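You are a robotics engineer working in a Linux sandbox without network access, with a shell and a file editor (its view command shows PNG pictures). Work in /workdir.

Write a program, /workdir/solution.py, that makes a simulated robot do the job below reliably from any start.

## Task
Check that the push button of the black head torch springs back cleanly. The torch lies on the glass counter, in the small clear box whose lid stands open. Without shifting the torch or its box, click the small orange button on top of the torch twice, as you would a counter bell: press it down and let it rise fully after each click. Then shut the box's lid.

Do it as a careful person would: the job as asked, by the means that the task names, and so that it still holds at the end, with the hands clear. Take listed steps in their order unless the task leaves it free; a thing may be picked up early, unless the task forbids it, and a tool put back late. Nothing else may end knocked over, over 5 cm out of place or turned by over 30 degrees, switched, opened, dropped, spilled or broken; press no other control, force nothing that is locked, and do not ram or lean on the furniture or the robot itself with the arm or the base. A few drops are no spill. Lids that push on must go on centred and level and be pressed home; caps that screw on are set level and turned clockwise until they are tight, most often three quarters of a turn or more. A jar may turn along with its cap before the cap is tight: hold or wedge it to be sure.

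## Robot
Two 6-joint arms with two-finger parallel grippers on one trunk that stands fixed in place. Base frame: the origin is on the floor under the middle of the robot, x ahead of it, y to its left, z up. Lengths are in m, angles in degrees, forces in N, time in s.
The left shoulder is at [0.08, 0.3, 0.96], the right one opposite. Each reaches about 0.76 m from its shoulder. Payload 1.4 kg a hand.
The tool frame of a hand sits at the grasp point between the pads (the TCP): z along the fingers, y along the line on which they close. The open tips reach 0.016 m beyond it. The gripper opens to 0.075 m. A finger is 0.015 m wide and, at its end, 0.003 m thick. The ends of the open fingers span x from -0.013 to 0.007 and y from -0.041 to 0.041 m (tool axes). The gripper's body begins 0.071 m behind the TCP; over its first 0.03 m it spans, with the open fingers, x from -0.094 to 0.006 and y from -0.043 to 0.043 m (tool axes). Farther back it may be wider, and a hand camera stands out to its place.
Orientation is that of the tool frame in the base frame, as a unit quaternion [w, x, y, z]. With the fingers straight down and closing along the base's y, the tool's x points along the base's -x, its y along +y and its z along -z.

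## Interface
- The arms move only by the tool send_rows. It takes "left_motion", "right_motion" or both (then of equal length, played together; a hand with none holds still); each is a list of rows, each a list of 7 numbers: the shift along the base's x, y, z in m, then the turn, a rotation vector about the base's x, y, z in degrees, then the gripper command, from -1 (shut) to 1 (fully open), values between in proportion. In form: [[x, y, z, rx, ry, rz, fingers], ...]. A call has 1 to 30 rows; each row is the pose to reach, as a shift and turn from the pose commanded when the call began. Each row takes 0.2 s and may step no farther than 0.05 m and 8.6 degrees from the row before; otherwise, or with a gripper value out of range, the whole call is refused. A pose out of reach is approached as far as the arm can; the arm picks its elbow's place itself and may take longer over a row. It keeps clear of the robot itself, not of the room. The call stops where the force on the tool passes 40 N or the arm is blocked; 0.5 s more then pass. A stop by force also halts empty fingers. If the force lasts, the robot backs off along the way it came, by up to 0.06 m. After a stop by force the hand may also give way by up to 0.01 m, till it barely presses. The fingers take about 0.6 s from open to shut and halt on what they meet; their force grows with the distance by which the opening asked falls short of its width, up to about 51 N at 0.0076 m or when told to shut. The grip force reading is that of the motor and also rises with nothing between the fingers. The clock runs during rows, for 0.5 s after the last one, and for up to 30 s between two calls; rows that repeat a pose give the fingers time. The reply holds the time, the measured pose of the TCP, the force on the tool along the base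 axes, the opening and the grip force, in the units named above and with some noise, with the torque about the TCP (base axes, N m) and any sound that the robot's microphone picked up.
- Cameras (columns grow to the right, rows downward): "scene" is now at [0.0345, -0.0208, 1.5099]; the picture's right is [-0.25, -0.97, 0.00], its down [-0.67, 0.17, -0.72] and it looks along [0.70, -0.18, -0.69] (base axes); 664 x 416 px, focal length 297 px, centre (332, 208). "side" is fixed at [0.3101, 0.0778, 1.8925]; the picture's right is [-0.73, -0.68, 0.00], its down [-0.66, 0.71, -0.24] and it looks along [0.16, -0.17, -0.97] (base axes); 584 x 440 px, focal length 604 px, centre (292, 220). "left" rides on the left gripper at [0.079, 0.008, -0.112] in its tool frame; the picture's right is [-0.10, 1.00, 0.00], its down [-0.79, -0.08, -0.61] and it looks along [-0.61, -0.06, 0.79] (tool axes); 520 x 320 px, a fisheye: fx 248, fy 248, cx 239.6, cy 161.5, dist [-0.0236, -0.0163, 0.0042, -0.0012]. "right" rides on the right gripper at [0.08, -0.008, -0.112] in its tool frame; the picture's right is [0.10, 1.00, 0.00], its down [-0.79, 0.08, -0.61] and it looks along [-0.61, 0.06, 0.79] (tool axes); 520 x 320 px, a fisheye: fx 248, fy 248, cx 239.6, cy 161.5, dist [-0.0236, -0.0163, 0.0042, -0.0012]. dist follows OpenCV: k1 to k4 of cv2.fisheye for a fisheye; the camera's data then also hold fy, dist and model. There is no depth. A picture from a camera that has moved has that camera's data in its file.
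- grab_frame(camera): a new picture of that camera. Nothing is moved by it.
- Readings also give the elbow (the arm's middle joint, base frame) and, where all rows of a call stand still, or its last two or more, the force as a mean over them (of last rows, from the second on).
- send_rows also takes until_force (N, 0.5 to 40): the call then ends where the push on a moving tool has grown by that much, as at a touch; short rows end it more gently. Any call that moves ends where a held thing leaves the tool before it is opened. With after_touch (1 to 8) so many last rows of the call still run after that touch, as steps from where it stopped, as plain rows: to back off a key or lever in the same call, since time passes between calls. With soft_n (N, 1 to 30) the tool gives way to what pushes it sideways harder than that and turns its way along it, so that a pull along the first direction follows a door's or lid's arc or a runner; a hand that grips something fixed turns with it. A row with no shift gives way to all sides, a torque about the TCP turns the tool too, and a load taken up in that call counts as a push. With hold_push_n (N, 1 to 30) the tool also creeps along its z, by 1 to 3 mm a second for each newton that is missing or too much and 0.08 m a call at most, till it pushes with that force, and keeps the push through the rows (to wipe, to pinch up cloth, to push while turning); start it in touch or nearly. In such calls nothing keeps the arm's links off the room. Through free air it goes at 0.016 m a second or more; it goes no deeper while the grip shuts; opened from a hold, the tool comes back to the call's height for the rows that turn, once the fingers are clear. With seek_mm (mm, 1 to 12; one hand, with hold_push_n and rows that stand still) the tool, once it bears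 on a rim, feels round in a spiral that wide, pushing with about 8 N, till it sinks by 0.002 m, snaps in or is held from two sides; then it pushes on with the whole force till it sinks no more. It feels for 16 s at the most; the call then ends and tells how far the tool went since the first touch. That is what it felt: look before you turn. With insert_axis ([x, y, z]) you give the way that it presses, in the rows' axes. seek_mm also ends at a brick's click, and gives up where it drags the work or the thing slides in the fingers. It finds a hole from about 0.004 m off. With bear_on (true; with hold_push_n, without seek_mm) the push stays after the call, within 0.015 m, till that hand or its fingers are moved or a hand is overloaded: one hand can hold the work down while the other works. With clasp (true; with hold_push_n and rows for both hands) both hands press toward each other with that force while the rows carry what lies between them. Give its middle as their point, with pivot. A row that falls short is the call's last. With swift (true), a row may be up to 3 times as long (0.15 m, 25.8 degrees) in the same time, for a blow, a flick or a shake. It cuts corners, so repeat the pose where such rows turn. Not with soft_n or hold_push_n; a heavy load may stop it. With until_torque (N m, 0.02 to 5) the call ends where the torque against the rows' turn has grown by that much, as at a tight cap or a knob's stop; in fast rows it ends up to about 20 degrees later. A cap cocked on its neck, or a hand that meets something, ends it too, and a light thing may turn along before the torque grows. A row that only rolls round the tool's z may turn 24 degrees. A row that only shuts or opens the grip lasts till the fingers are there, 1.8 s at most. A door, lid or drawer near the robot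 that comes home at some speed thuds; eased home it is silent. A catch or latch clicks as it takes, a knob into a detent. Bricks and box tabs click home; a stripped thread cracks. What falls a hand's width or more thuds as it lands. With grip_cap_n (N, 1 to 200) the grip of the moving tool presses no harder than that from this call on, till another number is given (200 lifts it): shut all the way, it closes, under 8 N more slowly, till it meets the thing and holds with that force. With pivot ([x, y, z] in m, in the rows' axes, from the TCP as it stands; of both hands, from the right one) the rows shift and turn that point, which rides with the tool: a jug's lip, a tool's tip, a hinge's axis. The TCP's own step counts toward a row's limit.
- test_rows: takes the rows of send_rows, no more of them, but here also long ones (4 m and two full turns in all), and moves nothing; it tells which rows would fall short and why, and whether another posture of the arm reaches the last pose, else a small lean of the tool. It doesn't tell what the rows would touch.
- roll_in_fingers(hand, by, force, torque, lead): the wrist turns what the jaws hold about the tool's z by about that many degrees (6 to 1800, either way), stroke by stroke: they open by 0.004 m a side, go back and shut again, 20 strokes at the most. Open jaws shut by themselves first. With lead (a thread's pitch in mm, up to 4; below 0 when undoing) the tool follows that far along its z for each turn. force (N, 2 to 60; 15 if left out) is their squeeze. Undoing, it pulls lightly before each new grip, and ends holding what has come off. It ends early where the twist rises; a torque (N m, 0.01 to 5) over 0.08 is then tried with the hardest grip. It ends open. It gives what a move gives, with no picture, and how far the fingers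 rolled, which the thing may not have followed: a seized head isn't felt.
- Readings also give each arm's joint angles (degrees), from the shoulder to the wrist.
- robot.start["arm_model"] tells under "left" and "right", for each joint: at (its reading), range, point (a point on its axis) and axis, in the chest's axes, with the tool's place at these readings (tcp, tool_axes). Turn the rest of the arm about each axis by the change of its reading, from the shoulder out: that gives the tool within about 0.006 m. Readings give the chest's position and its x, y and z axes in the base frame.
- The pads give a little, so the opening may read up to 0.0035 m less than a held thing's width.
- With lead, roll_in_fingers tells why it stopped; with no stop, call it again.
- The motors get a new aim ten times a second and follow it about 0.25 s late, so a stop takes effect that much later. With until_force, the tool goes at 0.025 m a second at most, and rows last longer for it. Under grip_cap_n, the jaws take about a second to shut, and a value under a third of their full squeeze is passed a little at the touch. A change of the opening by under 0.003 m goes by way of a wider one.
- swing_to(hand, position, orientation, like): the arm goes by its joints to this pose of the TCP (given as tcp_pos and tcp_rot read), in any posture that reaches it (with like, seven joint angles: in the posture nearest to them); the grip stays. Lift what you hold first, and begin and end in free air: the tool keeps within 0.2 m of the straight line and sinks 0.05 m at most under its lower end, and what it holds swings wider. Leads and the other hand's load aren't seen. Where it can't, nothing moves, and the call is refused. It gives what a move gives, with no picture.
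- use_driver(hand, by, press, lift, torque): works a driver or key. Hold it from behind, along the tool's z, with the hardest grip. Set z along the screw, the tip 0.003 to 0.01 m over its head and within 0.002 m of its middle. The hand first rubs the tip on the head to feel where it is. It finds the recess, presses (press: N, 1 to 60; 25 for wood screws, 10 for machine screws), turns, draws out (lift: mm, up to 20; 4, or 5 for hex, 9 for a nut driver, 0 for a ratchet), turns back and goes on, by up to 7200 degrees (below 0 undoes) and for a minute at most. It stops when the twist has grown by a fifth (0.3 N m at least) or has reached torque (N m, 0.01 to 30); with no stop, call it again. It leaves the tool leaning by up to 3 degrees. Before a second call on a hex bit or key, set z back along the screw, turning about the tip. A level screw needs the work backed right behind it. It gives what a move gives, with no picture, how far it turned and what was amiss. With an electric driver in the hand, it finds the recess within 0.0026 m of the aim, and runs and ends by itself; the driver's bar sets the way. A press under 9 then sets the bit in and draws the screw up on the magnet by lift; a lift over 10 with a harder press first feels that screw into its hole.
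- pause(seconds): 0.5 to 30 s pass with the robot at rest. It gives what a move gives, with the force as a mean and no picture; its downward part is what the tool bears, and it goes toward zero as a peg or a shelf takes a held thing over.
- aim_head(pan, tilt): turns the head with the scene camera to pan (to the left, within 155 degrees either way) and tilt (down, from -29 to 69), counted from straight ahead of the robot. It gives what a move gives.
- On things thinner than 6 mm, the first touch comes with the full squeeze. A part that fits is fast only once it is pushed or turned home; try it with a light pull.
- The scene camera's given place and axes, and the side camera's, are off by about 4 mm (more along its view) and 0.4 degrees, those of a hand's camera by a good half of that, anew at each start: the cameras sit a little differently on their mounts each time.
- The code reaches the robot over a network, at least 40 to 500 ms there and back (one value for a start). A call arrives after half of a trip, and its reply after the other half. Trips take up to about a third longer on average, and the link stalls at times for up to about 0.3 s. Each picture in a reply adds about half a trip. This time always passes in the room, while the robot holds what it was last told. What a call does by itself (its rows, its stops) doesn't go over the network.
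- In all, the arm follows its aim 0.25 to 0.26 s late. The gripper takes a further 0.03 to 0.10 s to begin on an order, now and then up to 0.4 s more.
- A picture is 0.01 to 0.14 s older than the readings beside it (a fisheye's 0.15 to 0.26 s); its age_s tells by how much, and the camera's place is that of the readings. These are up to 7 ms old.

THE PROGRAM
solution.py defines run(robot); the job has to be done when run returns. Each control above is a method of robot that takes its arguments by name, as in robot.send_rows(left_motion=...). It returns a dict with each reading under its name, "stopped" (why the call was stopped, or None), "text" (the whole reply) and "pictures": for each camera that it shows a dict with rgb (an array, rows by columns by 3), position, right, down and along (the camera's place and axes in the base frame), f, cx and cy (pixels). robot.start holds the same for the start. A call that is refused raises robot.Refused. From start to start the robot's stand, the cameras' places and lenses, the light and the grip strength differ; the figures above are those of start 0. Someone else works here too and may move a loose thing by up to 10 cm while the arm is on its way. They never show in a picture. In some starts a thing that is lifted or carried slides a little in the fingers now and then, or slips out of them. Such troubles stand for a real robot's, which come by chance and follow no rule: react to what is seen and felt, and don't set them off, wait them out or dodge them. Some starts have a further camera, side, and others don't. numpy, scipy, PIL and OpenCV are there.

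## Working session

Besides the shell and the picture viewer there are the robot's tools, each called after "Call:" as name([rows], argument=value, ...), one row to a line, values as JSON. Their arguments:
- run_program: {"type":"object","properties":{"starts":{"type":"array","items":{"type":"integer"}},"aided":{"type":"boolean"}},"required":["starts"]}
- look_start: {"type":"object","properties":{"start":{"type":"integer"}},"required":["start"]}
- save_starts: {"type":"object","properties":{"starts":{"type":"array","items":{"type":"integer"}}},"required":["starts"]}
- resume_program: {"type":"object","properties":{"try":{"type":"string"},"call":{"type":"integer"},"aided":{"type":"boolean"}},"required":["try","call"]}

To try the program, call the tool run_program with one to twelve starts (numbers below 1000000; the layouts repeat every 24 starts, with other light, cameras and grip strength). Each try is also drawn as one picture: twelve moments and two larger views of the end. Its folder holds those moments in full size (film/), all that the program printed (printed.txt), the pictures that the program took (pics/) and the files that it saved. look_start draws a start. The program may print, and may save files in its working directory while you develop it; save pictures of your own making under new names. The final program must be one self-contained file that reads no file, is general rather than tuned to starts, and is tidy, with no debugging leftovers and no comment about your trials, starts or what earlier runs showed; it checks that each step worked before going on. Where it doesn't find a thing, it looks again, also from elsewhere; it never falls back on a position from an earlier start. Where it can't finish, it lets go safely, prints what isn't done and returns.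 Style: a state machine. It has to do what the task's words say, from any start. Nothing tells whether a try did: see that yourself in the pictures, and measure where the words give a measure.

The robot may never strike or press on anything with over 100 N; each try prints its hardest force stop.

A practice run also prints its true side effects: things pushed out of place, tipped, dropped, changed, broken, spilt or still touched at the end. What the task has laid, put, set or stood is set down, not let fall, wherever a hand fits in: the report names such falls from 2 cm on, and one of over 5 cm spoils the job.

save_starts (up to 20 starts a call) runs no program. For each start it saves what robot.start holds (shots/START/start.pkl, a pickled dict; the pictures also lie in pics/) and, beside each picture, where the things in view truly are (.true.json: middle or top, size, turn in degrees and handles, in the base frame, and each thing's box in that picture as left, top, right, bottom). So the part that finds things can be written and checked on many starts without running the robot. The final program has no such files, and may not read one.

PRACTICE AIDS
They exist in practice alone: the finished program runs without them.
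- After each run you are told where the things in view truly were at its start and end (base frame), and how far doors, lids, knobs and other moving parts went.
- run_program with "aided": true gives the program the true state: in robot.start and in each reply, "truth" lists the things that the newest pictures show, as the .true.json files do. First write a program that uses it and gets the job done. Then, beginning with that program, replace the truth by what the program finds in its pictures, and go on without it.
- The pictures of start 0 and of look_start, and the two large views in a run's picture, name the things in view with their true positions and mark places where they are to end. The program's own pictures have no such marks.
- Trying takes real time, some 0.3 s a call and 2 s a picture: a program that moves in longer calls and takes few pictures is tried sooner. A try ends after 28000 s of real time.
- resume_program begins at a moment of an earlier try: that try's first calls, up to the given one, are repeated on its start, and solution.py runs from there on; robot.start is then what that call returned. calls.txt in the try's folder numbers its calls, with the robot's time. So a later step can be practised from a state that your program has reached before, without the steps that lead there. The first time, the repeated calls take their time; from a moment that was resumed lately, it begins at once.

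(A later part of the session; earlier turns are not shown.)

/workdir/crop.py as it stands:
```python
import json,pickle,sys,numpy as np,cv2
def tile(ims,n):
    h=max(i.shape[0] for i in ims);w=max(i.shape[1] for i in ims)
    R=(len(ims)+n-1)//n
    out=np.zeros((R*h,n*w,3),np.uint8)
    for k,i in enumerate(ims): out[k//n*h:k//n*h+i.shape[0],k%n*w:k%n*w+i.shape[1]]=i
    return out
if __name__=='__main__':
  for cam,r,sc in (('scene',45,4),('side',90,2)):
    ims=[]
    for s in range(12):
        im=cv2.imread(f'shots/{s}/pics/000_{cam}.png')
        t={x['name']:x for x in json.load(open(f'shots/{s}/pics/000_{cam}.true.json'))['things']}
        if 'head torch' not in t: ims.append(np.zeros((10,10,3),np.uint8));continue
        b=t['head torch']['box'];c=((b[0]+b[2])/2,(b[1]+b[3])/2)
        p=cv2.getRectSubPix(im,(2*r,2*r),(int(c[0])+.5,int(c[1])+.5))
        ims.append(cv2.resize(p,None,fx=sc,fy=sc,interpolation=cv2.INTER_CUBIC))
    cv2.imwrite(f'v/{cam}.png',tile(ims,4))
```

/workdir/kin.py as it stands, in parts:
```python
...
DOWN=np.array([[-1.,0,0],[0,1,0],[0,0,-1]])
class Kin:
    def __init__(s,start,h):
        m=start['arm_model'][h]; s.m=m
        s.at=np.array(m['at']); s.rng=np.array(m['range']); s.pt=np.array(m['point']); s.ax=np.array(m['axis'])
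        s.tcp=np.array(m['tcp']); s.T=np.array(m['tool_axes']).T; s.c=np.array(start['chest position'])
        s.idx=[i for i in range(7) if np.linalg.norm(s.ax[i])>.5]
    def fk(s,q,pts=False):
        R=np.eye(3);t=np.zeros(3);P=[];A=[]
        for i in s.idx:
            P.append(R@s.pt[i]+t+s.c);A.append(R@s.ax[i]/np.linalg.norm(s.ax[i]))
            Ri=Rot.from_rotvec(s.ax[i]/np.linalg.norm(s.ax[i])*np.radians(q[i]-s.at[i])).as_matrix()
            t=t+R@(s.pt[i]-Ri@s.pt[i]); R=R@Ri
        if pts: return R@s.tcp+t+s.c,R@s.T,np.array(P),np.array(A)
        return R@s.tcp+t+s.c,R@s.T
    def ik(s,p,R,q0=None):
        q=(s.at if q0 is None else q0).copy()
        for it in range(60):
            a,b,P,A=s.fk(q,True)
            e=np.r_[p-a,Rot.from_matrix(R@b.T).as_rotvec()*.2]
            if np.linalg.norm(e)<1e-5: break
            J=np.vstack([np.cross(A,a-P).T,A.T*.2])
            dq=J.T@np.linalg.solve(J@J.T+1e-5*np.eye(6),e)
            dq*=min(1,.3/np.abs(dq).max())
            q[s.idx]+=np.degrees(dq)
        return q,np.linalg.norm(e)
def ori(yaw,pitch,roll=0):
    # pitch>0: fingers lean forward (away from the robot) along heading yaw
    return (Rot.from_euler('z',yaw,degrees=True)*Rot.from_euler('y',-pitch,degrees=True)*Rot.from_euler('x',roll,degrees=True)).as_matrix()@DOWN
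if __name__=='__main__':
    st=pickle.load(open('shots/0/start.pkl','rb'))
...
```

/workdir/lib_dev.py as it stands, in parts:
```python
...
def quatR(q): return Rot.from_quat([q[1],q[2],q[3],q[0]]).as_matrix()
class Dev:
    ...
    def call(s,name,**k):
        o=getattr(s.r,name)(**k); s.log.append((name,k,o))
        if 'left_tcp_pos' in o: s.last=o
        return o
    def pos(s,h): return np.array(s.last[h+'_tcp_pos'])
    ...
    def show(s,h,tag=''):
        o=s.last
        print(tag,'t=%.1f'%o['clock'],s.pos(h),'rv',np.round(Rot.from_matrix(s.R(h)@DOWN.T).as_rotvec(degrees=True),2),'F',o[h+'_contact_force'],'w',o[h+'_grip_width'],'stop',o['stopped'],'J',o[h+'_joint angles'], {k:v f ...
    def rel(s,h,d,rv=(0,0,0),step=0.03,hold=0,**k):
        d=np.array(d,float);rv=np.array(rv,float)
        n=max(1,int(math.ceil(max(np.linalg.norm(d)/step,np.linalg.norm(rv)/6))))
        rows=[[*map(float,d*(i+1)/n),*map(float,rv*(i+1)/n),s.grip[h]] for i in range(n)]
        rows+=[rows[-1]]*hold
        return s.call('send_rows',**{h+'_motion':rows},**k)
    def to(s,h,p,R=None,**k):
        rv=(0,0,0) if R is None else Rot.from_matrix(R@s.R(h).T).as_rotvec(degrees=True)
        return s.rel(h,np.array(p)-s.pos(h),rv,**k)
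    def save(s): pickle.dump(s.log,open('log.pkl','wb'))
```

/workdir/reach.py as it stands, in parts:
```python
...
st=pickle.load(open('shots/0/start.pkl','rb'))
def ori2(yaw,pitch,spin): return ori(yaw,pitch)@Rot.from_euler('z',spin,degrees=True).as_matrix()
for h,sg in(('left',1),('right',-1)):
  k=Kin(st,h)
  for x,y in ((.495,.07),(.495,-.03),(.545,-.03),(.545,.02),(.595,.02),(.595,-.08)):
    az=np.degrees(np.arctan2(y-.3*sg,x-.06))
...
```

```bash
cd /workdir; python3 - <<'E'
src=open('kin.py').read()
k=src[src.index('class Kin'):src.index("if __name__")]
lib=open('lib_dev.py').read()
open('lib_dev.py','w').write(lib+k+'''
def ori2(yaw,pitch,spin): return ori(yaw,pitch)@Rot.from_euler('z',spin,degrees=True).as_matrix()
def truth(o): return {x['name']:x for x in o['truth']}
''')
E
cat > exp2.py <<'E'
def run(robot):
    d=Dev(robot)
    t=truth(robot.start)
    c=np.array(t['head torch']['centre']); b=np.array([c[0]-0.004,c[1],0.942])
    def snap(*cams):
        for cam in cams: d.call('grab_frame',camera=cam)
    def tip(h,p,R,tag='',n=2):
        for i in range(n): d.to(h,np.array(p)-R[:,2]*.016,R,hold=1)
        d.show(h,tag)
    d.call('aim_head',pan=float(np.degrees(np.arctan2(b[1],b[0]))),tilt=48.)
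    h='left'; d.grip[h]=-1
    d.rel(h,[0,0,1.02-d.pos(h)[2]])
    az=np.degrees(np.arctan2(b[1]-.3,b[0]-.06))
    d.to(h,[.38,.2,1.07],ori2(az,35,0)); d.show(h)
    snap('left','scene')
    R=ori2(az,40,0)
    tip(h,b+[-.04,.03,.06],R,'a'); snap('left','scene','side')
    tip(h,b+[0,0,.02],R,'b'); snap('left','scene','side')
    tip(h,b+[-.06,.04,.09],R,'c',1)
    for sp in (90,-90):
        R=ori2(az,35,sp)
        tip(h,b+[-.06,.04,.09],R,'d%d'%sp); snap('left','scene','side')
        tip(h,b+[-.06,.04,.09],ori2(az,35,0),'',1)
    d.save()
E
cat lib_dev.py exp2.py > solution.py; python3 -c "
from lib_dev import *
print(ori2(-30,35,90)@[0.079,0,-.128], ori2(-30,35,-90)@[0.079,0,-.128])"
```

```text
[-0.0241  0.1051  0.1049] [-0.1031 -0.0317  0.1049]
```

Call:
run_program(starts=[0], aided=true)

```text
start 0: the program ran to its end; ended at 34 s after 28 calls; force stops 0; side effects: none; picture: runs/004_start0/film.png
truly, at the start (base frame, m): torch box lid middle [0.545, -0.099, 0.993], turned to 105.0 degrees (shut 0.0, open 105.0); head torch middle [0.544, -0.03, 0.923], turned -90.0 degrees; clear torch box middle [0.545, -0.03, 0.923], turned -90.0 degrees; silver middle frame middle [0.646, 0.162, 0.903], turned -2.0 degrees; phone battery middle [0.692, -0.221, 0.907], turned -36.0 degrees; white foam sheet middle [0.685, -0.245, 0.766], turned -90.0 degrees; opened phone middle [0.699, -0.211, 0.908], turned -36.0 degrees; red work mat top [0.713, -0.323, 0.903], turned -90.0 degrees; grey back cover middle [0.651, -0.013, 0.901], turned -179.0 degrees; plum 6.5 inch screen guard middle [0.7, -0.414, 0.9], turned -77.0 degrees; white foam sheet middle [0.712, 0.21, 0.766], turned -90.0 degrees
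truly, at the end (base frame, m): torch box lid middle [0.545, -0.099, 0.993], turned to 105.0 degrees (shut 0.0, open 105.0); head torch middle [0.544, -0.03, 0.923], turned -90.0 degrees; clear torch box middle [0.545, -0.03, 0.923], turned -90.0 degrees; grey back cover middle [0.651, -0.013, 0.901], turned -179.0 degrees; silver middle frame middle [0.646, 0.162, 0.903], turned -2.0 degrees; tweezers leg middle [0.767, -0.009, 0.904], turned to 3.0 degrees (shut 0.0, open 3.0); red peel tab middle [0.757, 0.122, 0.909], turned -161.0 degrees; straight tweezers middle [0.764, -0.009, 0.901], turned -99.0 degrees; opened phone middle [0.699, -0.211, 0.908], turned -36.0 degrees; phone battery middle [0.692, -0.221, 0.907], turned -36.0 degrees; black phone middle [0.779, 0.146, 0.904], turned -99.0 degrees; swivel cap middle [0.794, -0.106, 0.906], turned to 0.0 degrees (shut 0.0, open 360.0); red work mat top [0.713, -0.323, 0.903], turned -90.0 degrees; grey phone middle [0.83, 0.052, 0.905], turned -98.0 degrees; white foam sheet middle [0.685, -0.245, 0.766], turned -90.0 degrees; grey parts pack middle [0.763, 0.063, 0.771], turned -87.0 degrees
truly, parts that move: torch box lid turns from 0 (shut) to 105 (open) degrees: 105 at the start, 105 to 105 on the way, 105 at the end; tweezers leg turns from 0 (shut) to 3 (open) degrees: 3 at the start, 3 to 3 on the way, 3 at the end; swivel cap turns from 0 (shut) to 360 (open) degrees: 0 at the start, 0 to 0 on the way, 0 at the end; torch button slides from 0 (shut) to 2 (open) mm: -0 at the start, -0 to -0 on the way, -0 at the end
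 t=5.3 [0.3794 0.1995 1.0684] rv [-10.14 -32.91 -32.91] F [3.8, -0.5, 3.0] w 0.0 stop None J [14.2, -4.5, 0.0, 92.1, 60.0, 79.0, -16.6] {}
a t=9.1 [0.4917 0.0046 1.0147] rv [-11.75 -39.16 -32.99] F [-1.2, 1.9, -2.0] w 0.0 stop None J [34.5, 30.0, 0.0, 65.2, 44.5, 90.3, -0.1] {}
b t=12.3 [ 0.5337 -0.0266  0.9708] rv [-12.22 -39.04 -32.99] F [2.1, -0.9, 1.6] w 0.0 stop None J [34.6, 44.0, 0.0, 52.3, 43.4, 90.0, 0.1] {}
c t=14.6 [0.4751 0.0131 1.0402] rv [-12.23 -38.59 -33.24] F [7.8, -2.8, 3.4] w 0.0 stop None J [34.6, 26.7, 0.0, 64.0, 49.4, 89.8, 0.0] {}
d90 t=19.6 [0.4709 0.0158 1.044 ] rv [  19.47  -37.24 -120.26] F [0.0, -1.4, -0.1] w 0.0 stop None J [40.9, 21.4, 0.0, 74.0, 50.3, 93.5, -85.0] {}
 t=24.2 [0.4728 0.0148 1.054 ] rv [ -8.86 -34.63 -33.92] F [-1.2, 0.3, 0.9] w 0.0 stop None J [35.3, 33.7, 0.0, 47.6, 63.6, 92.0, -0.3] {}
d-90 t=29.3 [0.4725 0.0145 1.0438] rv [-32.43 -16.7   53.85] F [2.7, -1.4, -0.2] w 0.0 stop None J [28.4, 21.3, 0.0, 74.6, 49.1, 86.3, 85.2] {}
 t=33.9 [0.4726 0.0179 1.054 ] rv [-11.82 -34.38 -32.85] F [-3.7, 3.9, -3.6] w 0.0 stop None J [34.0, 31.9, 0.0, 50.9, 61.4, 88.9, 0.4] {}
```

```bash
cd /workdir; ls runs/004_start0/pics | grep png | tr '\n' ' '; cat > mont.py <<'E'
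import sys,cv2,glob,numpy as np
from crop import tile
# usage: mont.py out ncols scale files...
out,n,sc=sys.argv[1],int(sys.argv[2]),float(sys.argv[3])
ims=[]
for f in sys.argv[4:]:
    crop=None
    if ':' in f: f,c=f.split(':');crop=list(map(int,c.split(',')))
    im=cv2.imread(f)
    if crop: im=im[crop[1]:crop[3],crop[0]:crop[2]]
    im=cv2.resize(im,None,fx=sc,fy=sc,interpolation=cv2.INTER_CUBIC if sc>1 else cv2.INTER_AREA)
    cv2.putText(im,f.split('/')[-3][-12:]+' '+f.split('/')[-1],(3,12),0,.4,(0,255,255),1)
    ims.append(im)
cv2.imwrite(out,tile(ims,n))
E
python3 mont.py v/a.png 2 1.4 $(ls runs/004_start0/pics/0*_left.png | tail -n +2)
```

```text
000_left.png 000_right.png 000_scene.png 000_side.png 005_left.png 006_scene.png 009_left.png 010_scene.png 011_side.png 014_left.png 015_scene.png 016_side.png 021_left.png 022_scene.png 023_side.png 028_left.png 029_scene.png 030_side.png 
```

View /workdir/v/a.png

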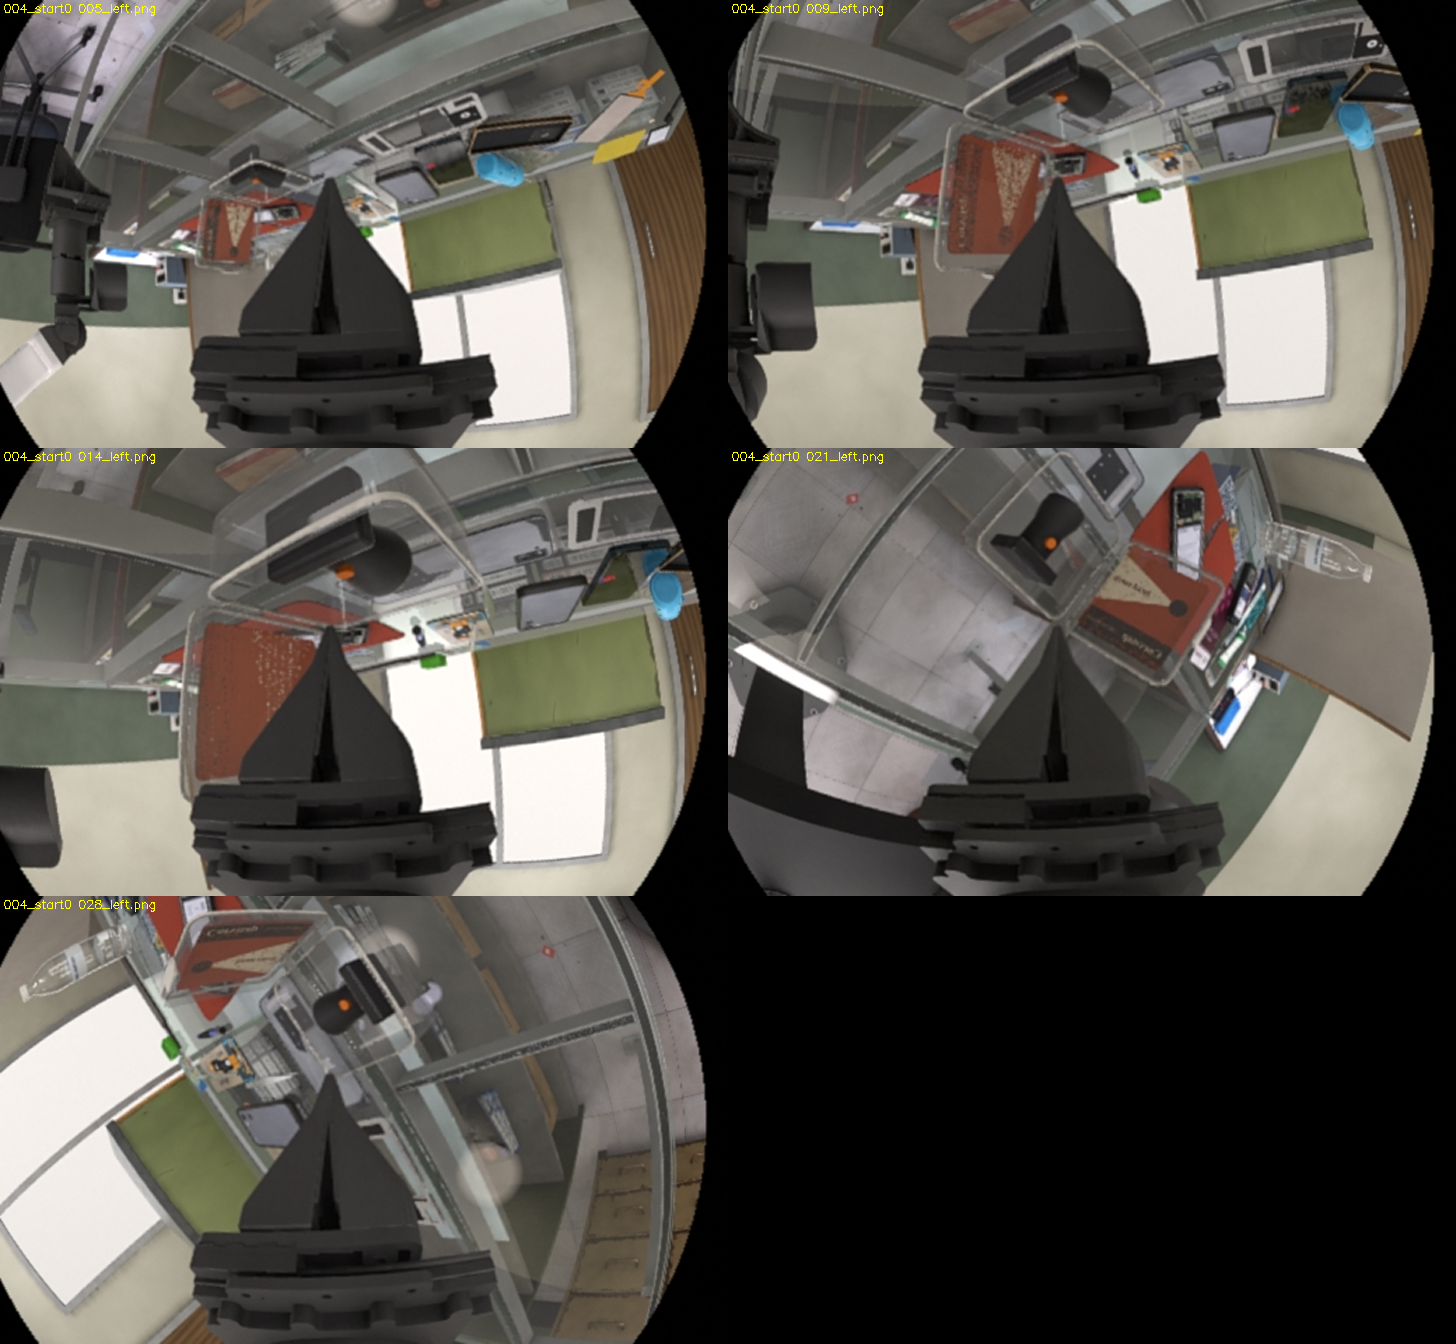

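```bash
cd /workdir; P=runs/004_start0/pics; python3 mont.py v/a.png 3 2.2 $P/015_scene.png:210,110,420,290 $P/022_scene.png:210,110,420,290 $P/029_scene.png:210,110,420,290 $P/016_side.png:160,160,370,380 $P/023_side.png:160,160,370,380 $P/030_side.png:160,160,370,380; grep -o "'name': 'torch button'[^}]*}" runs/004_start0/printed.txt | head -2; python3 - <<'E'
import pickle
log=pickle.load(open('runs/004_start0/log.pkl','rb'))
for n,a,o in log:
    for t in o.get('truth',[]):
        if 'button' in t['name']: print(n,a.get('camera'),t)
E
```

```text
grab_frame left {'name': 'torch button', 'centre': [0.538, -0.03, 0.939], 'handles': [[0.538, -0.03, 0.941]], 'moves': 'slides', 'axis': [-0.02, 0.0, -1.0], 'now': -0.0, 'shut_open': [0.0, 0.002]}
grab_frame scene {'name': 'torch button', 'centre': [0.538, -0.03, 0.939], 'handles': [[0.538, -0.03, 0.941]], 'moves': 'slides', 'axis': [-0.02, 0.0, -1.0], 'now': -0.0, 'shut_open': [0.0, 0.002]}
grab_frame side {'name': 'torch button', 'centre': [0.538, -0.03, 0.939], 'handles': [[0.538, -0.03, 0.941]], 'moves': 'slides', 'axis': [-0.02, 0.0, -1.0], 'now': -0.0, 'shut_open': [0.0, 0.002]}
send_rows None {'name': 'torch button', 'centre': [0.538, -0.03, 0.939], 'handles': [[0.538, -0.03, 0.941]], 'moves': 'slides', 'axis': [-0.02, 0.0, -1.0], 'now': -0.0, 'shut_open': [0.0, 0.002]}
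send_rows None {'name': 'torch button', 'centre': [0.538, -0.03, 0.939], 'handles': [[0.538, -0.03, 0.941]], 'moves': 'slides', 'axis': [-0.02, 0.0, -1.0], 'now': -0.0, 'shut_open': [0.0, 0.002]}
grab_frame left {'name': 'torch button', 'centre': [0.538, -0.03, 0.939], 'handles': [[0.538, -0.03, 0.941]], 'moves': 'slides', 'axis': [-0.02, 0.0, -1.0], 'now': -0.0, 'shut_open': [0.0, 0.002]}
grab_frame scene {'name': 'torch button', 'centre': [0.538, -0.03, 0.939], 'handles': [[0.538, -0.03, 0.941]], 'moves': 'slides', 'axis': [-0.02, 0.0, -1.0], 'now': -0.0, 'shut_open': [0.0, 0.002]}
grab_frame side {'name': 'torch button', 'centre': [0.538, -0.03, 0.939], 'handles': [[0.538, -0.03, 0.941]], 'moves': 'slides', 'axis': [-0.02, 0.0, -1.0], 'now': -0.0, 'shut_open': [0.0, 0.002]}
send_rows None {'name': 'torch button', 'centre': [0.538, -0.03, 0.939], 'handles': [[0.538, -0.03, 0.941]], 'moves': 'slides', 'axis': [-0.02, 0.0, -1.0], 'now': -0.0, 'shut_open': [0.0, 0.002]}
send_rows None {'name': 'torch button', 'centre': [0.538, -0.03, 0.939], 'handles': [[0.538, -0.03, 0.941]], 'moves': 'slides', 'axis': [-0.02, 0.0, -1.0], 'now': -0.0, 'shut_open': [0.0, 0.002]}
send_rows None {'name': 'torch button', 'centre': [0.538, -0.03, 0.939], 'handles': [[0.538, -0.03, 0.941]], 'moves': 'slides', 'axis': [-0.02, 0.0, -1.0], 'now': -0.0, 'shut_open': [0.0, 0.002]}
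grab_frame left {'name': 'torch button', 'centre': [0.538, -0.03, 0.939], 'handles': [[0.538, -0.03, 0.941]], 'moves': 'slides', 'axis': [-0.02, 0.0, -1.0], 'now': -0.0, 'shut_open': [0.0, 0.002]}
grab_frame scene {'name': 'torch button', 'centre': [0.538, -0.03, 0.939], 'handles': [[0.538, -0.03, 0.941]], 'moves': 'slides', 'axis': [-0.02, 0.0, -1.0], 'now': -0.0, 'shut_open': [0.0, 0.002]}
grab_frame side {'name': 'torch button', 'centre': [0.538, -0.03, 0.939], 'handles': [[0.538, -0.03, 0.941]], 'moves': 'slides', 'axis': [-0.02, 0.0, -1.0], 'now': -0.0, 'shut_open': [0.0, 0.002]}
send_rows None {'name': 'torch button', 'centre': [0.538, -0.03, 0.939], 'handles': [[0.538, -0.03, 0.941]], 'moves': 'slides', 'axis': [-0.02, 0.0, -1.0], 'now': -0.0, 'shut_open': [0.0, 0.002]}
send_rows None {'name': 'torch button', 'centre': [0.538, -0.03, 0.939], 'handles': [[0.538, -0.03, 0.941]], 'moves': 'slides', 'axis': [-0.02, 0.0, -1.0], 'now': -0.0, 'shut_open': [0.0, 0.002]}
send_rows None {'name': 'torch button', 'centre': [0.538, -0.03, 0.939], 'handles': [[0.538, -0.03, 0.941]], 'moves': 'slides', 'axis': [-0.02, 0.0, -1.0], 'now': -0.0, 'shut_open': [0.0, 0.002]}
```

View /workdir/v/a.png

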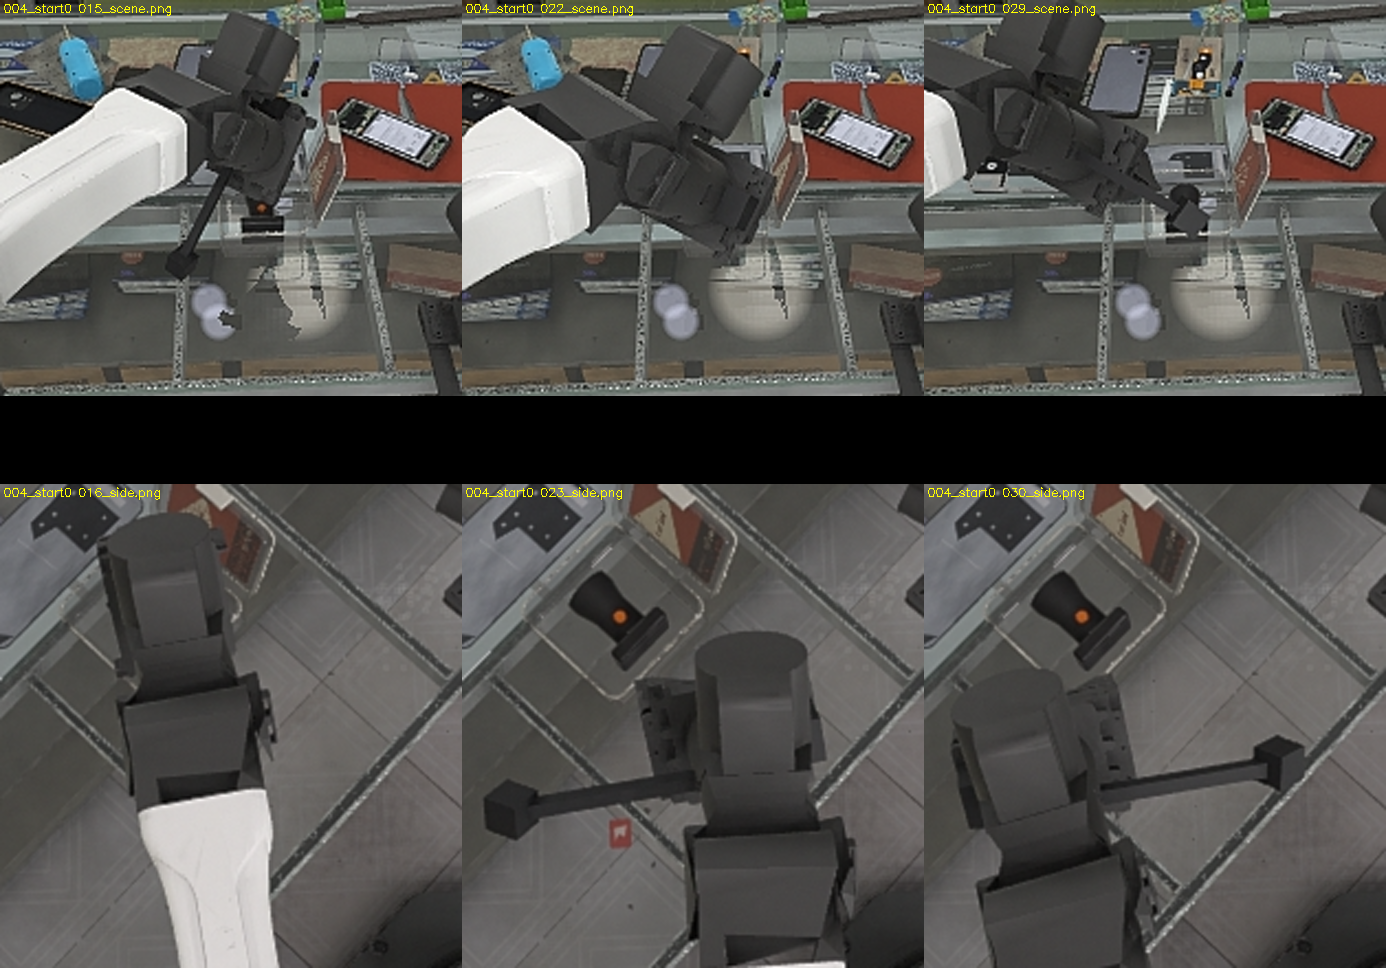

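```bash
cd /workdir; cat > plan3.py <<'E'
from lib_dev import *
st=pickle.load(open('shots/0/start.pkl','rb'))
kl,kr=Kin(st,'left'),Kin(st,'right')
CAM={'left':np.array([.079,.008,-.112]),'right':np.array([.08,-.008,-.112])}
def test(k,h,p,R,tgt):
    q,e=k.ik(np.array(p),R)
    c=p+R@CAM[h]; v=R.T@(np.array(tgt)-c)
    al=np.array([-.61,.06 if h=='right' else -.06,.79]); ri=np.array([.1 if h=='right' else -.1,1,0]); dn=np.cross(al,ri)
    x,y,z=v@ri,v@dn,v@al; th=np.arctan2(np.hypot(x,y),z)
    print(h,'q',q.round(),'e%.4f'%e,'cam',c,'dist %.3f'%np.linalg.norm(v),'px',240+248*th*x/np.hypot(x,y),161+248*th*y/np.hypot(x,y))
L=np.array([.44,.06,1.06]);RL=ori2(-20,50,0)
test(kl,'left',L,RL,L)
test(kr,'right',np.array([.50,-.01,1.1]),ori2(35,60,0),L)
test(kr,'right',np.array([.50,-.01,1.1]),ori2(35,50,0),L)
test(kl,'left',L,ori2(-20,50,-90),L)
E
python3 plan3.py
```

```text
left q [ 36.   6.   0.  92.  33. 102.  10.] e0.0000 cam [0.3144 0.1142 1.0715] dist 0.137 px 239.81928943141205 150.2477211690165
right q [33. 16.  0. 78. 26. 88. -1.] e0.0000 cam [ 0.3924 -0.0951  1.0867] dist 0.164 px 395.4528755136894 101.93222559576856
right q [33. 26.  0. 57. 47. 88. -1.] e0.0000 cam [ 0.3922 -0.0953  1.1107] dist 0.170 px 389.03612332120497 101.1969569445944
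left q [ 29.  -3.   0. 108.  25.  97.  96.] e0.0000 cam [0.3275 0.0169 1.1259] dist 0.137 px 239.81928943141202 150.2477211690163
```

```bash
cd /workdir; cat > exp3.py <<'E'
def run(robot):
    d=Dev(robot)
    t=truth(robot.start)
    c=np.array(t['head torch']['centre']); b=np.array([c[0]-0.006,c[1],0.941])
    def snap(*cams):
        for cam in cams: d.call('grab_frame',camera=cam)
    def tcp(h,p,R,tag='',n=1):
        for i in range(n): d.to(h,np.array(p),R,hold=1)
        d.show(h,tag); print([k for k in d.last if 'reach' in k or 'clear' in k])
    for h in ('left','right'):
        d.grip[h]=-1
        d.rel(h,[0,0,1.02-d.pos(h)[2]])
    tcp('left',[.38,.2,1.07],ori2(-20,45,0))
    tcp('right',[.38,-.2,1.1],ori2(20,45,0))
    tcp('right',[.52,-.04,1.13],ori2(30,55,0))
    L=np.array([.42,.03,1.06])
    tcp('left',L+[0,.04,0],ori2(-10,55,0));snap('right','scene','side')
    tcp('left',L,ori2(-10,55,0));snap('right','left')
    tcp('left',L,ori2(-10,55,90));snap('right')
    d.grip['left']=0
    tcp('left',L,ori2(-10,55,0));snap('right')
    d.grip['left']=-1
    tcp('left',[.38,.2,1.07],ori2(-20,45,0))
    tcp('right',[.35,-.3,1.1],ori2(0,45,0))
    az=np.degrees(np.arctan2(b[1]-.3,b[0]-.06))
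    R=ori2(az,35,-90)
    tcp('left',[.42,.1,1.07],R)
    for off in ([-.03,.02,.06],[0,0,.04],[0,0,.02],[0,0,.01]):
        tcp('left',b+off-R[:,2]*.016,R,n=2); snap('left')
    snap('scene','side')
    d.save()
E
cat lib_dev.py exp3.py > solution.py
```

```text
(no output)
```

Call:
run_program(starts=[0])

```text
start 0: the program crashed; ended at 0 s after 0 calls; force stops 0; side effects: none; picture: runs/005_start0/film.png
truly, at the start (base frame, m): torch box lid middle [0.545, -0.099, 0.993], turned to 105.0 degrees (shut 0.0, open 105.0); head torch middle [0.544, -0.03, 0.923], turned -90.0 degrees; clear torch box middle [0.545, -0.03, 0.923], turned -90.0 degrees; silver middle frame middle [0.646, 0.162, 0.903], turned -2.0 degrees; phone battery middle [0.692, -0.221, 0.907], turned -36.0 degrees; white foam sheet middle [0.685, -0.245, 0.766], turned -90.0 degrees; opened phone middle [0.699, -0.211, 0.908], turned -36.0 degrees; red work mat top [0.713, -0.323, 0.903], turned -90.0 degrees; grey back cover middle [0.651, -0.013, 0.901], turned -179.0 degrees; plum 6.5 inch screen guard middle [0.7, -0.414, 0.9], turned -77.0 degrees; white foam sheet middle [0.712, 0.21, 0.766], turned -90.0 degrees
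truly, at the end (base frame, m): torch box lid middle [0.545, -0.099, 0.993], turned to 105.0 degrees (shut 0.0, open 105.0); head torch middle [0.544, -0.03, 0.923], turned -90.0 degrees; clear torch box middle [0.545, -0.03, 0.923], turned -90.0 degrees; silver middle frame middle [0.646, 0.162, 0.903], turned -2.0 degrees; phone battery middle [0.692, -0.221, 0.907], turned -36.0 degrees; white foam sheet middle [0.685, -0.245, 0.766], turned -90.0 degrees; opened phone middle [0.699, -0.211, 0.908], turned -36.0 degrees; red work mat top [0.713, -0.323, 0.903], turned -90.0 degrees; grey back cover middle [0.651, -0.013, 0.901], turned -179.0 degrees; plum 6.5 inch screen guard middle [0.7, -0.414, 0.9], turned -77.0 degrees; white foam sheet middle [0.712, 0.21, 0.766], turned -90.0 degrees
truly, parts that move: torch box lid turns from 0 (shut) to 105 (open) degrees: 105 at the start, 105 to 105 on the way, 105 at the end
Traceback (most recent call last):
  File "solution.py", line 61, in run
    t=truth(robot.start)
  File "solution.py", line 58, in truth
    def truth(o): return {x['name']:x for x in o['truth']}
                                               ~^^^^^^^^^
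KeyError: 'truth'
```

Call:
run_program(starts=[0], aided=true)

```text
start 0: the program ran to its end; ended at 42 s after 33 calls; force stops 0; side effects: none; picture: runs/006_start0/film.png
truly, at the start (base frame, m): torch box lid middle [0.545, -0.099, 0.993], turned to 105.0 degrees (shut 0.0, open 105.0); head torch middle [0.544, -0.03, 0.923], turned -90.0 degrees; clear torch box middle [0.545, -0.03, 0.923], turned -90.0 degrees; silver middle frame middle [0.646, 0.162, 0.903], turned -2.0 degrees; phone battery middle [0.692, -0.221, 0.907], turned -36.0 degrees; white foam sheet middle [0.685, -0.245, 0.766], turned -90.0 degrees; opened phone middle [0.699, -0.211, 0.908], turned -36.0 degrees; red work mat top [0.713, -0.323, 0.903], turned -90.0 degrees; grey back cover middle [0.651, -0.013, 0.901], turned -179.0 degrees; plum 6.5 inch screen guard middle [0.7, -0.414, 0.9], turned -77.0 degrees; white foam sheet middle [0.712, 0.21, 0.766], turned -90.0 degrees
truly, at the end (base frame, m): torch button middle [0.538, -0.03, 0.939], slid to -0.0 (shut 0.0, open 0.002); torch box lid middle [0.545, -0.099, 0.993], turned to 105.0 degrees (shut 0.0, open 105.0); head torch middle [0.544, -0.03, 0.923], turned -90.0 degrees; clear torch box middle [0.545, -0.03, 0.923], turned -90.0 degrees; grey back cover middle [0.651, -0.013, 0.901], turned -179.0 degrees; silver middle frame middle [0.646, 0.162, 0.903], turned -2.0 degrees; tweezers leg middle [0.767, -0.009, 0.904], turned to 3.0 degrees (shut 0.0, open 3.0); opened phone middle [0.699, -0.211, 0.908], turned -36.0 degrees; phone battery middle [0.692, -0.221, 0.907], turned -36.0 degrees; straight tweezers middle [0.764, -0.009, 0.901], turned -99.0 degrees; red peel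 tab middle [0.757, 0.122, 0.909], turned -161.0 degrees; swivel cap middle [0.794, -0.106, 0.906], turned to 0.0 degrees (shut 0.0, open 360.0); red work mat top [0.713, -0.323, 0.903], turned -90.0 degrees; black phone middle [0.779, 0.146, 0.904], turned -99.0 degrees; grey phone middle [0.83, 0.052, 0.905], turned -98.0 degrees; grey parts pack middle [0.763, 0.063, 0.771], turned -87.0 degrees
truly, parts that move: torch box lid turns from 0 (shut) to 105 (open) degrees: 105 at the start, 105 to 105 on the way, 105 at the end; tweezers leg turns from 0 (shut) to 3 (open) degrees: 3 at the start, 3 to 3 on the way, 3 at the end; swivel cap turns from 0 (shut) to 360 (open) degrees: 0 at the start, 0 to 0 on the way, 0 at the end; torch button slides from 0 (shut) to 2 (open) mm: -0 at the start, -0 to -0 on the way, -0 at the end; power button slides from 0 (shut) to 1 (open) mm: -0 at the start, -0 to -0 on the way, -0 at the end
 t=5.9 [0.3793 0.1981 1.0691] rv [ -8.03 -43.45 -18.89] F [2.6, -0.5, 2.4] w 0.0001 stop None J [16.7, -14.4, 0.0, 105.2, 45.3, 87.4, -2.2] {}
[]
 t=8.6 [ 0.3808 -0.2001  1.0994] rv [  7.44 -44.41  18.54] F [0.8, 0.5, 1.1] w 0.0 stop None J [16.7, -13.1, 0.0, 97.4, 51.0, 88.2, -2.1] {}
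[]
 t=11.0 [ 0.5216 -0.0415  1.1353] rv [ 14.84 -54.9   27.87] F [-4.5, -2.2, -4.6] w 0.0 stop None J [29.0, 23.1, 0.0, 56.7, 44.1, 89.0, -0.8] {}
[]
 t=12.8 [0.417  0.0739 1.0578] rv [ -4.41 -54.72  -9.9 ] F [-0.1, 2.3, -0.2] w 0.0001 stop None J [39.9, -1.4, 0.0, 102.5, 27.9, 114.2, 17.6] {}
[]
 t=14.6 [0.4238 0.0272 1.0629] rv [ -5.13 -55.61  -8.95] F [-1.9, 3.6, -2.5] w 0.0001 stop None J [45.0, 6.3, 0.0, 93.5, 29.8, 118.2, 21.7] {}
[]
 t=19.0 [0.4199 0.029  1.0566] rv [ 39.64 -47.3  -91.1 ] F [1.6, -3.2, 1.5] w 0.0001 stop None J [53.1, 8.5, 0.0, 99.1, 26.6, 123.9, -61.3] {}
[]
 t=23.0 [0.4197 0.0292 1.0607] rv [ -3.34 -54.84  -9.66] F [-0.5, 0.4, -0.9] w 0.0379 stop None J [45.6, 6.5, 0.0, 93.0, 31.7, 119.4, 21.6] {}
[]
 t=25.2 [0.3837 0.1988 1.0767] rv [ -8.4  -45.41 -17.74] F [2.7, -0.1, 1.2] w 0.0003 stop None J [16.3, -15.0, 0.0, 104.9, 44.1, 87.5, -1.4] {}
[]
 t=28.2 [ 0.3524 -0.2975  1.0997] rv [  0.12 -45.03  -0.12] F [1.7, 1.5, 2.8] w 0.0 stop None J [0.6, -22.1, 0.0, 103.5, 53.6, 90.3, 0.5] {}
[]
 t=31.9 [0.4133 0.1048 1.0682] rv [-32.4  -17.05  52.95] F [-2.7, 1.0, -0.5] w 0.0003 stop None J [19.2, 1.5, 0.0, 92.8, 51.4, 81.0, 76.7] {}
[]
 t=34.9 [ 0.5024 -0.0052  1.0161] rv [-32.44 -17.31  53.62] F [-3.8, 3.0, -2.1] w 0.0003 stop None J [29.0, 29.3, 0.0, 69.5, 45.9, 86.9, 85.4] {}
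[]
 t=37.4 [ 0.5321 -0.0253  0.9963] rv [-32.65 -17.17  53.45] F [-0.6, 0.7, 0.6] w 0.0003 stop None J [29.3, 38.8, 0.0, 59.0, 46.9, 87.0, 85.5] {}
[]
 t=39.6 [ 0.5309 -0.0257  0.9726] rv [-31.92 -16.8   53.68] F [2.3, -0.7, 1.3] w 0.0003 stop None J [29.4, 38.8, 0.0, 63.9, 42.7, 87.1, 85.8] {}
[]
 t=41.9 [ 0.5304 -0.0252  0.9604] rv [-31.91 -16.8   53.42] F [3.8, -1.6, 0.8] w 0.0003 stop None J [29.4, 38.7, 0.0, 66.9, 39.8, 87.1, 85.5] {}
[]
```

```bash
cd /workdir; R=$(ls -d runs/*|tail -1); python3 mont.py v/a.png 2 1.4 $(ls $R/pics/0*_right.png | tail -n +2);  python3 mont.py v/b.png 2 3 $(for f in $(ls $R/pics/0*_left.png | tail -n 4); do echo $f:120,0,360,170; done)
```

```text
(no output)
```

View /workdir/v/a.png

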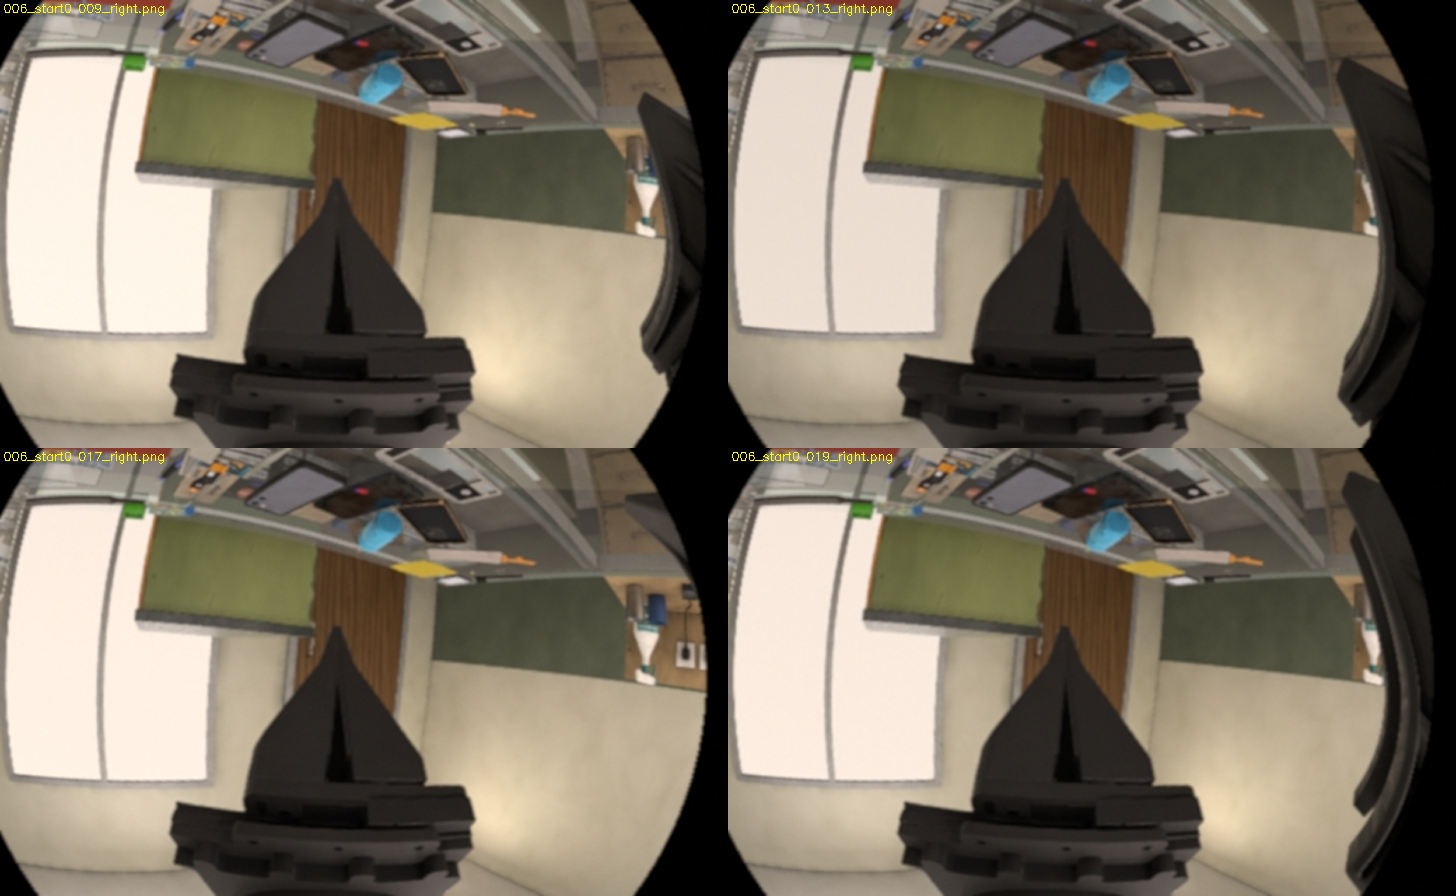

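View /workdir/v/b.png

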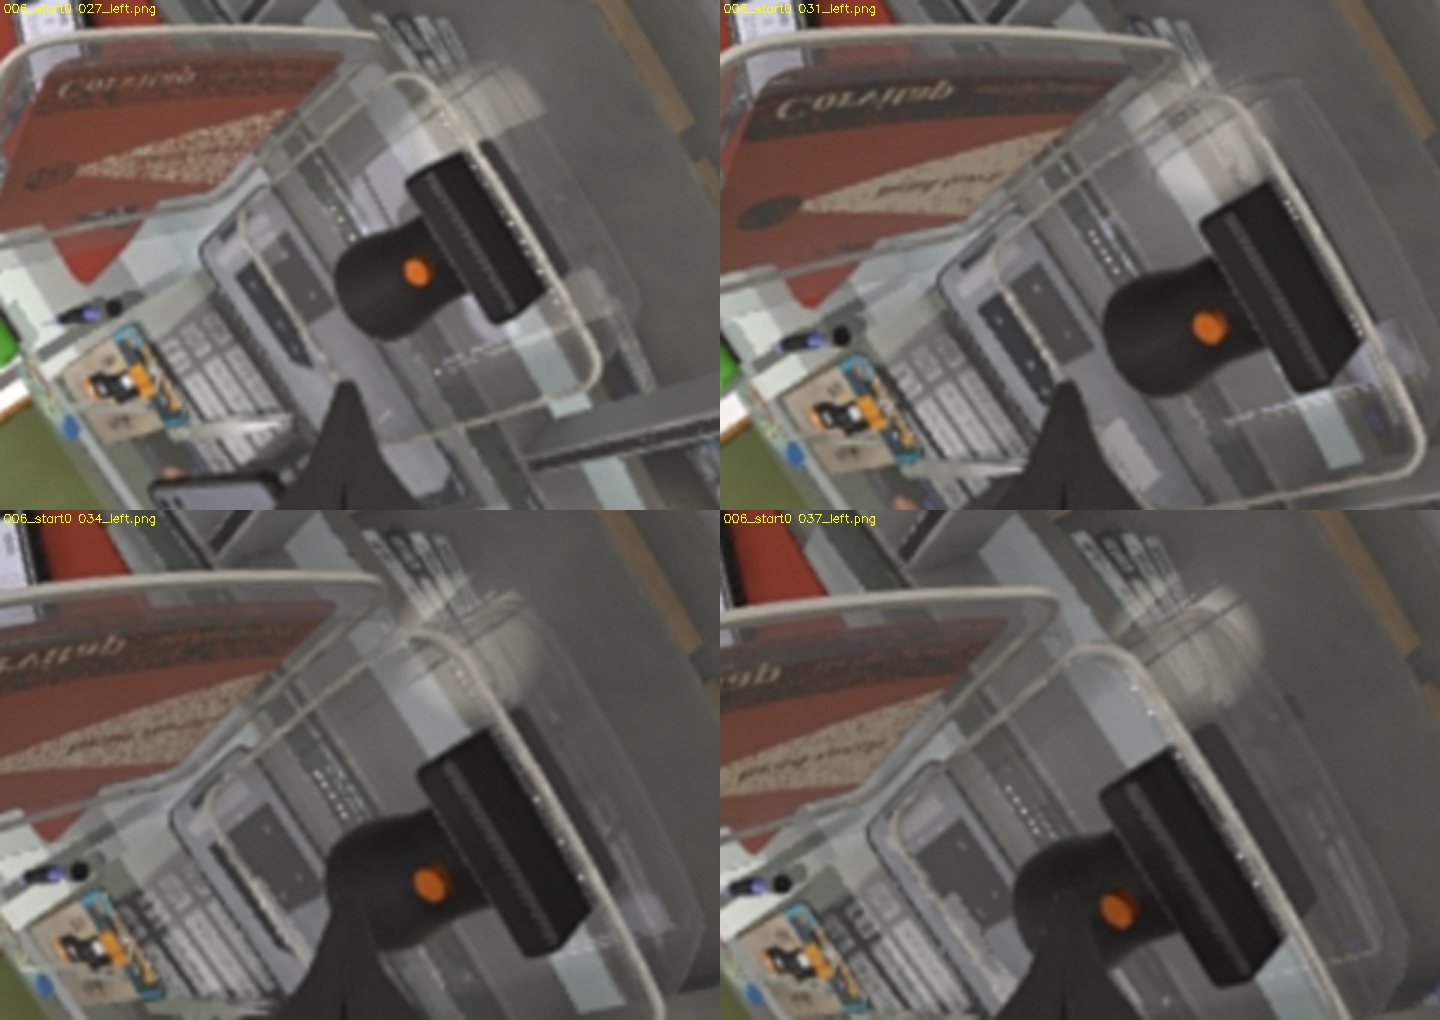

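```bash
cd /workdir; cat >> lib_dev.py <<'E'
def ray(pic,uv):
    uv=np.atleast_2d(np.array(uv,float))
    x=(uv[:,0]-pic['cx'])/pic['f']; y=(uv[:,1]-pic['cy'])/pic.get('fy',pic['f'])
    if pic.get('model')=='fisheye':
        rd=np.maximum(np.hypot(x,y),1e-9); th=rd.copy(); k=pic['dist']
        for _ in range(8): th=rd/(1+k[0]*th**2+k[1]*th**4+k[2]*th**6+k[3]*th**8)
        v=np.c_[x/rd*np.sin(th),y/rd*np.sin(th),np.cos(th)]
    else: v=np.c_[x,y,np.ones_like(x)]; v/=np.linalg.norm(v,axis=1)[:,None]
    return v@np.array([pic['right'],pic['down'],pic['along']])
def proj(pic,P):
    v=(np.atleast_2d(P)-pic['position'])@np.array([pic['right'],pic['down'],pic['along']]).T
    if pic.get('model')=='fisheye':
        r=np.maximum(np.hypot(v[:,0],v[:,1]),1e-9); th=np.arctan2(r,v[:,2]); k=pic['dist']
        s=th*(1+k[0]*th**2+k[1]*th**4+k[2]*th**6+k[3]*th**8)/r
    else: s=1/v[:,2]
    return np.c_[pic['cx']+pic['f']*v[:,0]*s,pic['cy']+pic.get('fy',pic['f'])*v[:,1]*s]
E
python3 - <<'E'
from lib_dev import *
log=pickle.load(open('runs/006_start0/log.pkl','rb'))
for n,a,o in log:
    if 'left_tcp_pos' in o: L=np.array(o['left_tcp_pos'])
    if n=='grab_frame' and a['camera']=='right':
        p=o['pictures']['right']; print(p['position'],p['along'],proj(p,L))
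r=ray(p,[330,130])[0]; print(r, p['position']+r*.1, ray(p,[150,170]))
for n,a,o in log:
    if 'left_tcp_pos' in o: L=np.array(o['left_tcp_pos']); R=quatR(o['left_tcp_rot'])
    if n=='grab_frame' and a['camera']=='left':
        p=o['pictures']['left']; print(p['position'],proj(p,[.538,-.03,.941]),proj(p,L+R@[0.003,0,.016]),proj(p,L+R@[0.0,0,.016]))
E
```

```text
[ 0.4062 -0.117   1.1319] [0.8301 0.5536 0.0662] [[459.9017  65.8786]]
[ 0.4062 -0.1169  1.1319] [0.83   0.5538 0.0664] [[442.941   45.5986]]
[ 0.4062 -0.1168  1.132 ] [0.8298 0.5541 0.0667] [[446.8389  37.0615]]
[ 0.4063 -0.1167  1.1321] [0.8296 0.5543 0.067 ] [[448.4913  42.9505]]
[ 0.5846  0.8063 -0.0904] [ 0.4648 -0.0361  1.1231] [[0.9666 0.224  0.1246]]
[0.2898 0.0581 1.0598] [[205.4417  44.7404]] [[239.9819 132.8881]] [[240.466  137.0878]]
[ 0.3984 -0.0311  1.1026] [[249.0009  92.432 ]] [[239.1769 133.1205]] [[239.6614 137.3139]]
[ 0.4279 -0.0506  1.0828] [[275.0521 109.1688]] [[238.8777 132.9365]] [[239.3694 137.1256]]
[ 0.4277 -0.0519  1.0603] [[256.3315 124.8433]] [[238.9019 133.2527]] [[239.3881 137.4389]]
[ 0.427  -0.0512  1.0477] [[245.3897 133.2345]] [[239.0157 133.3523]] [[239.5046 137.5382]]
```

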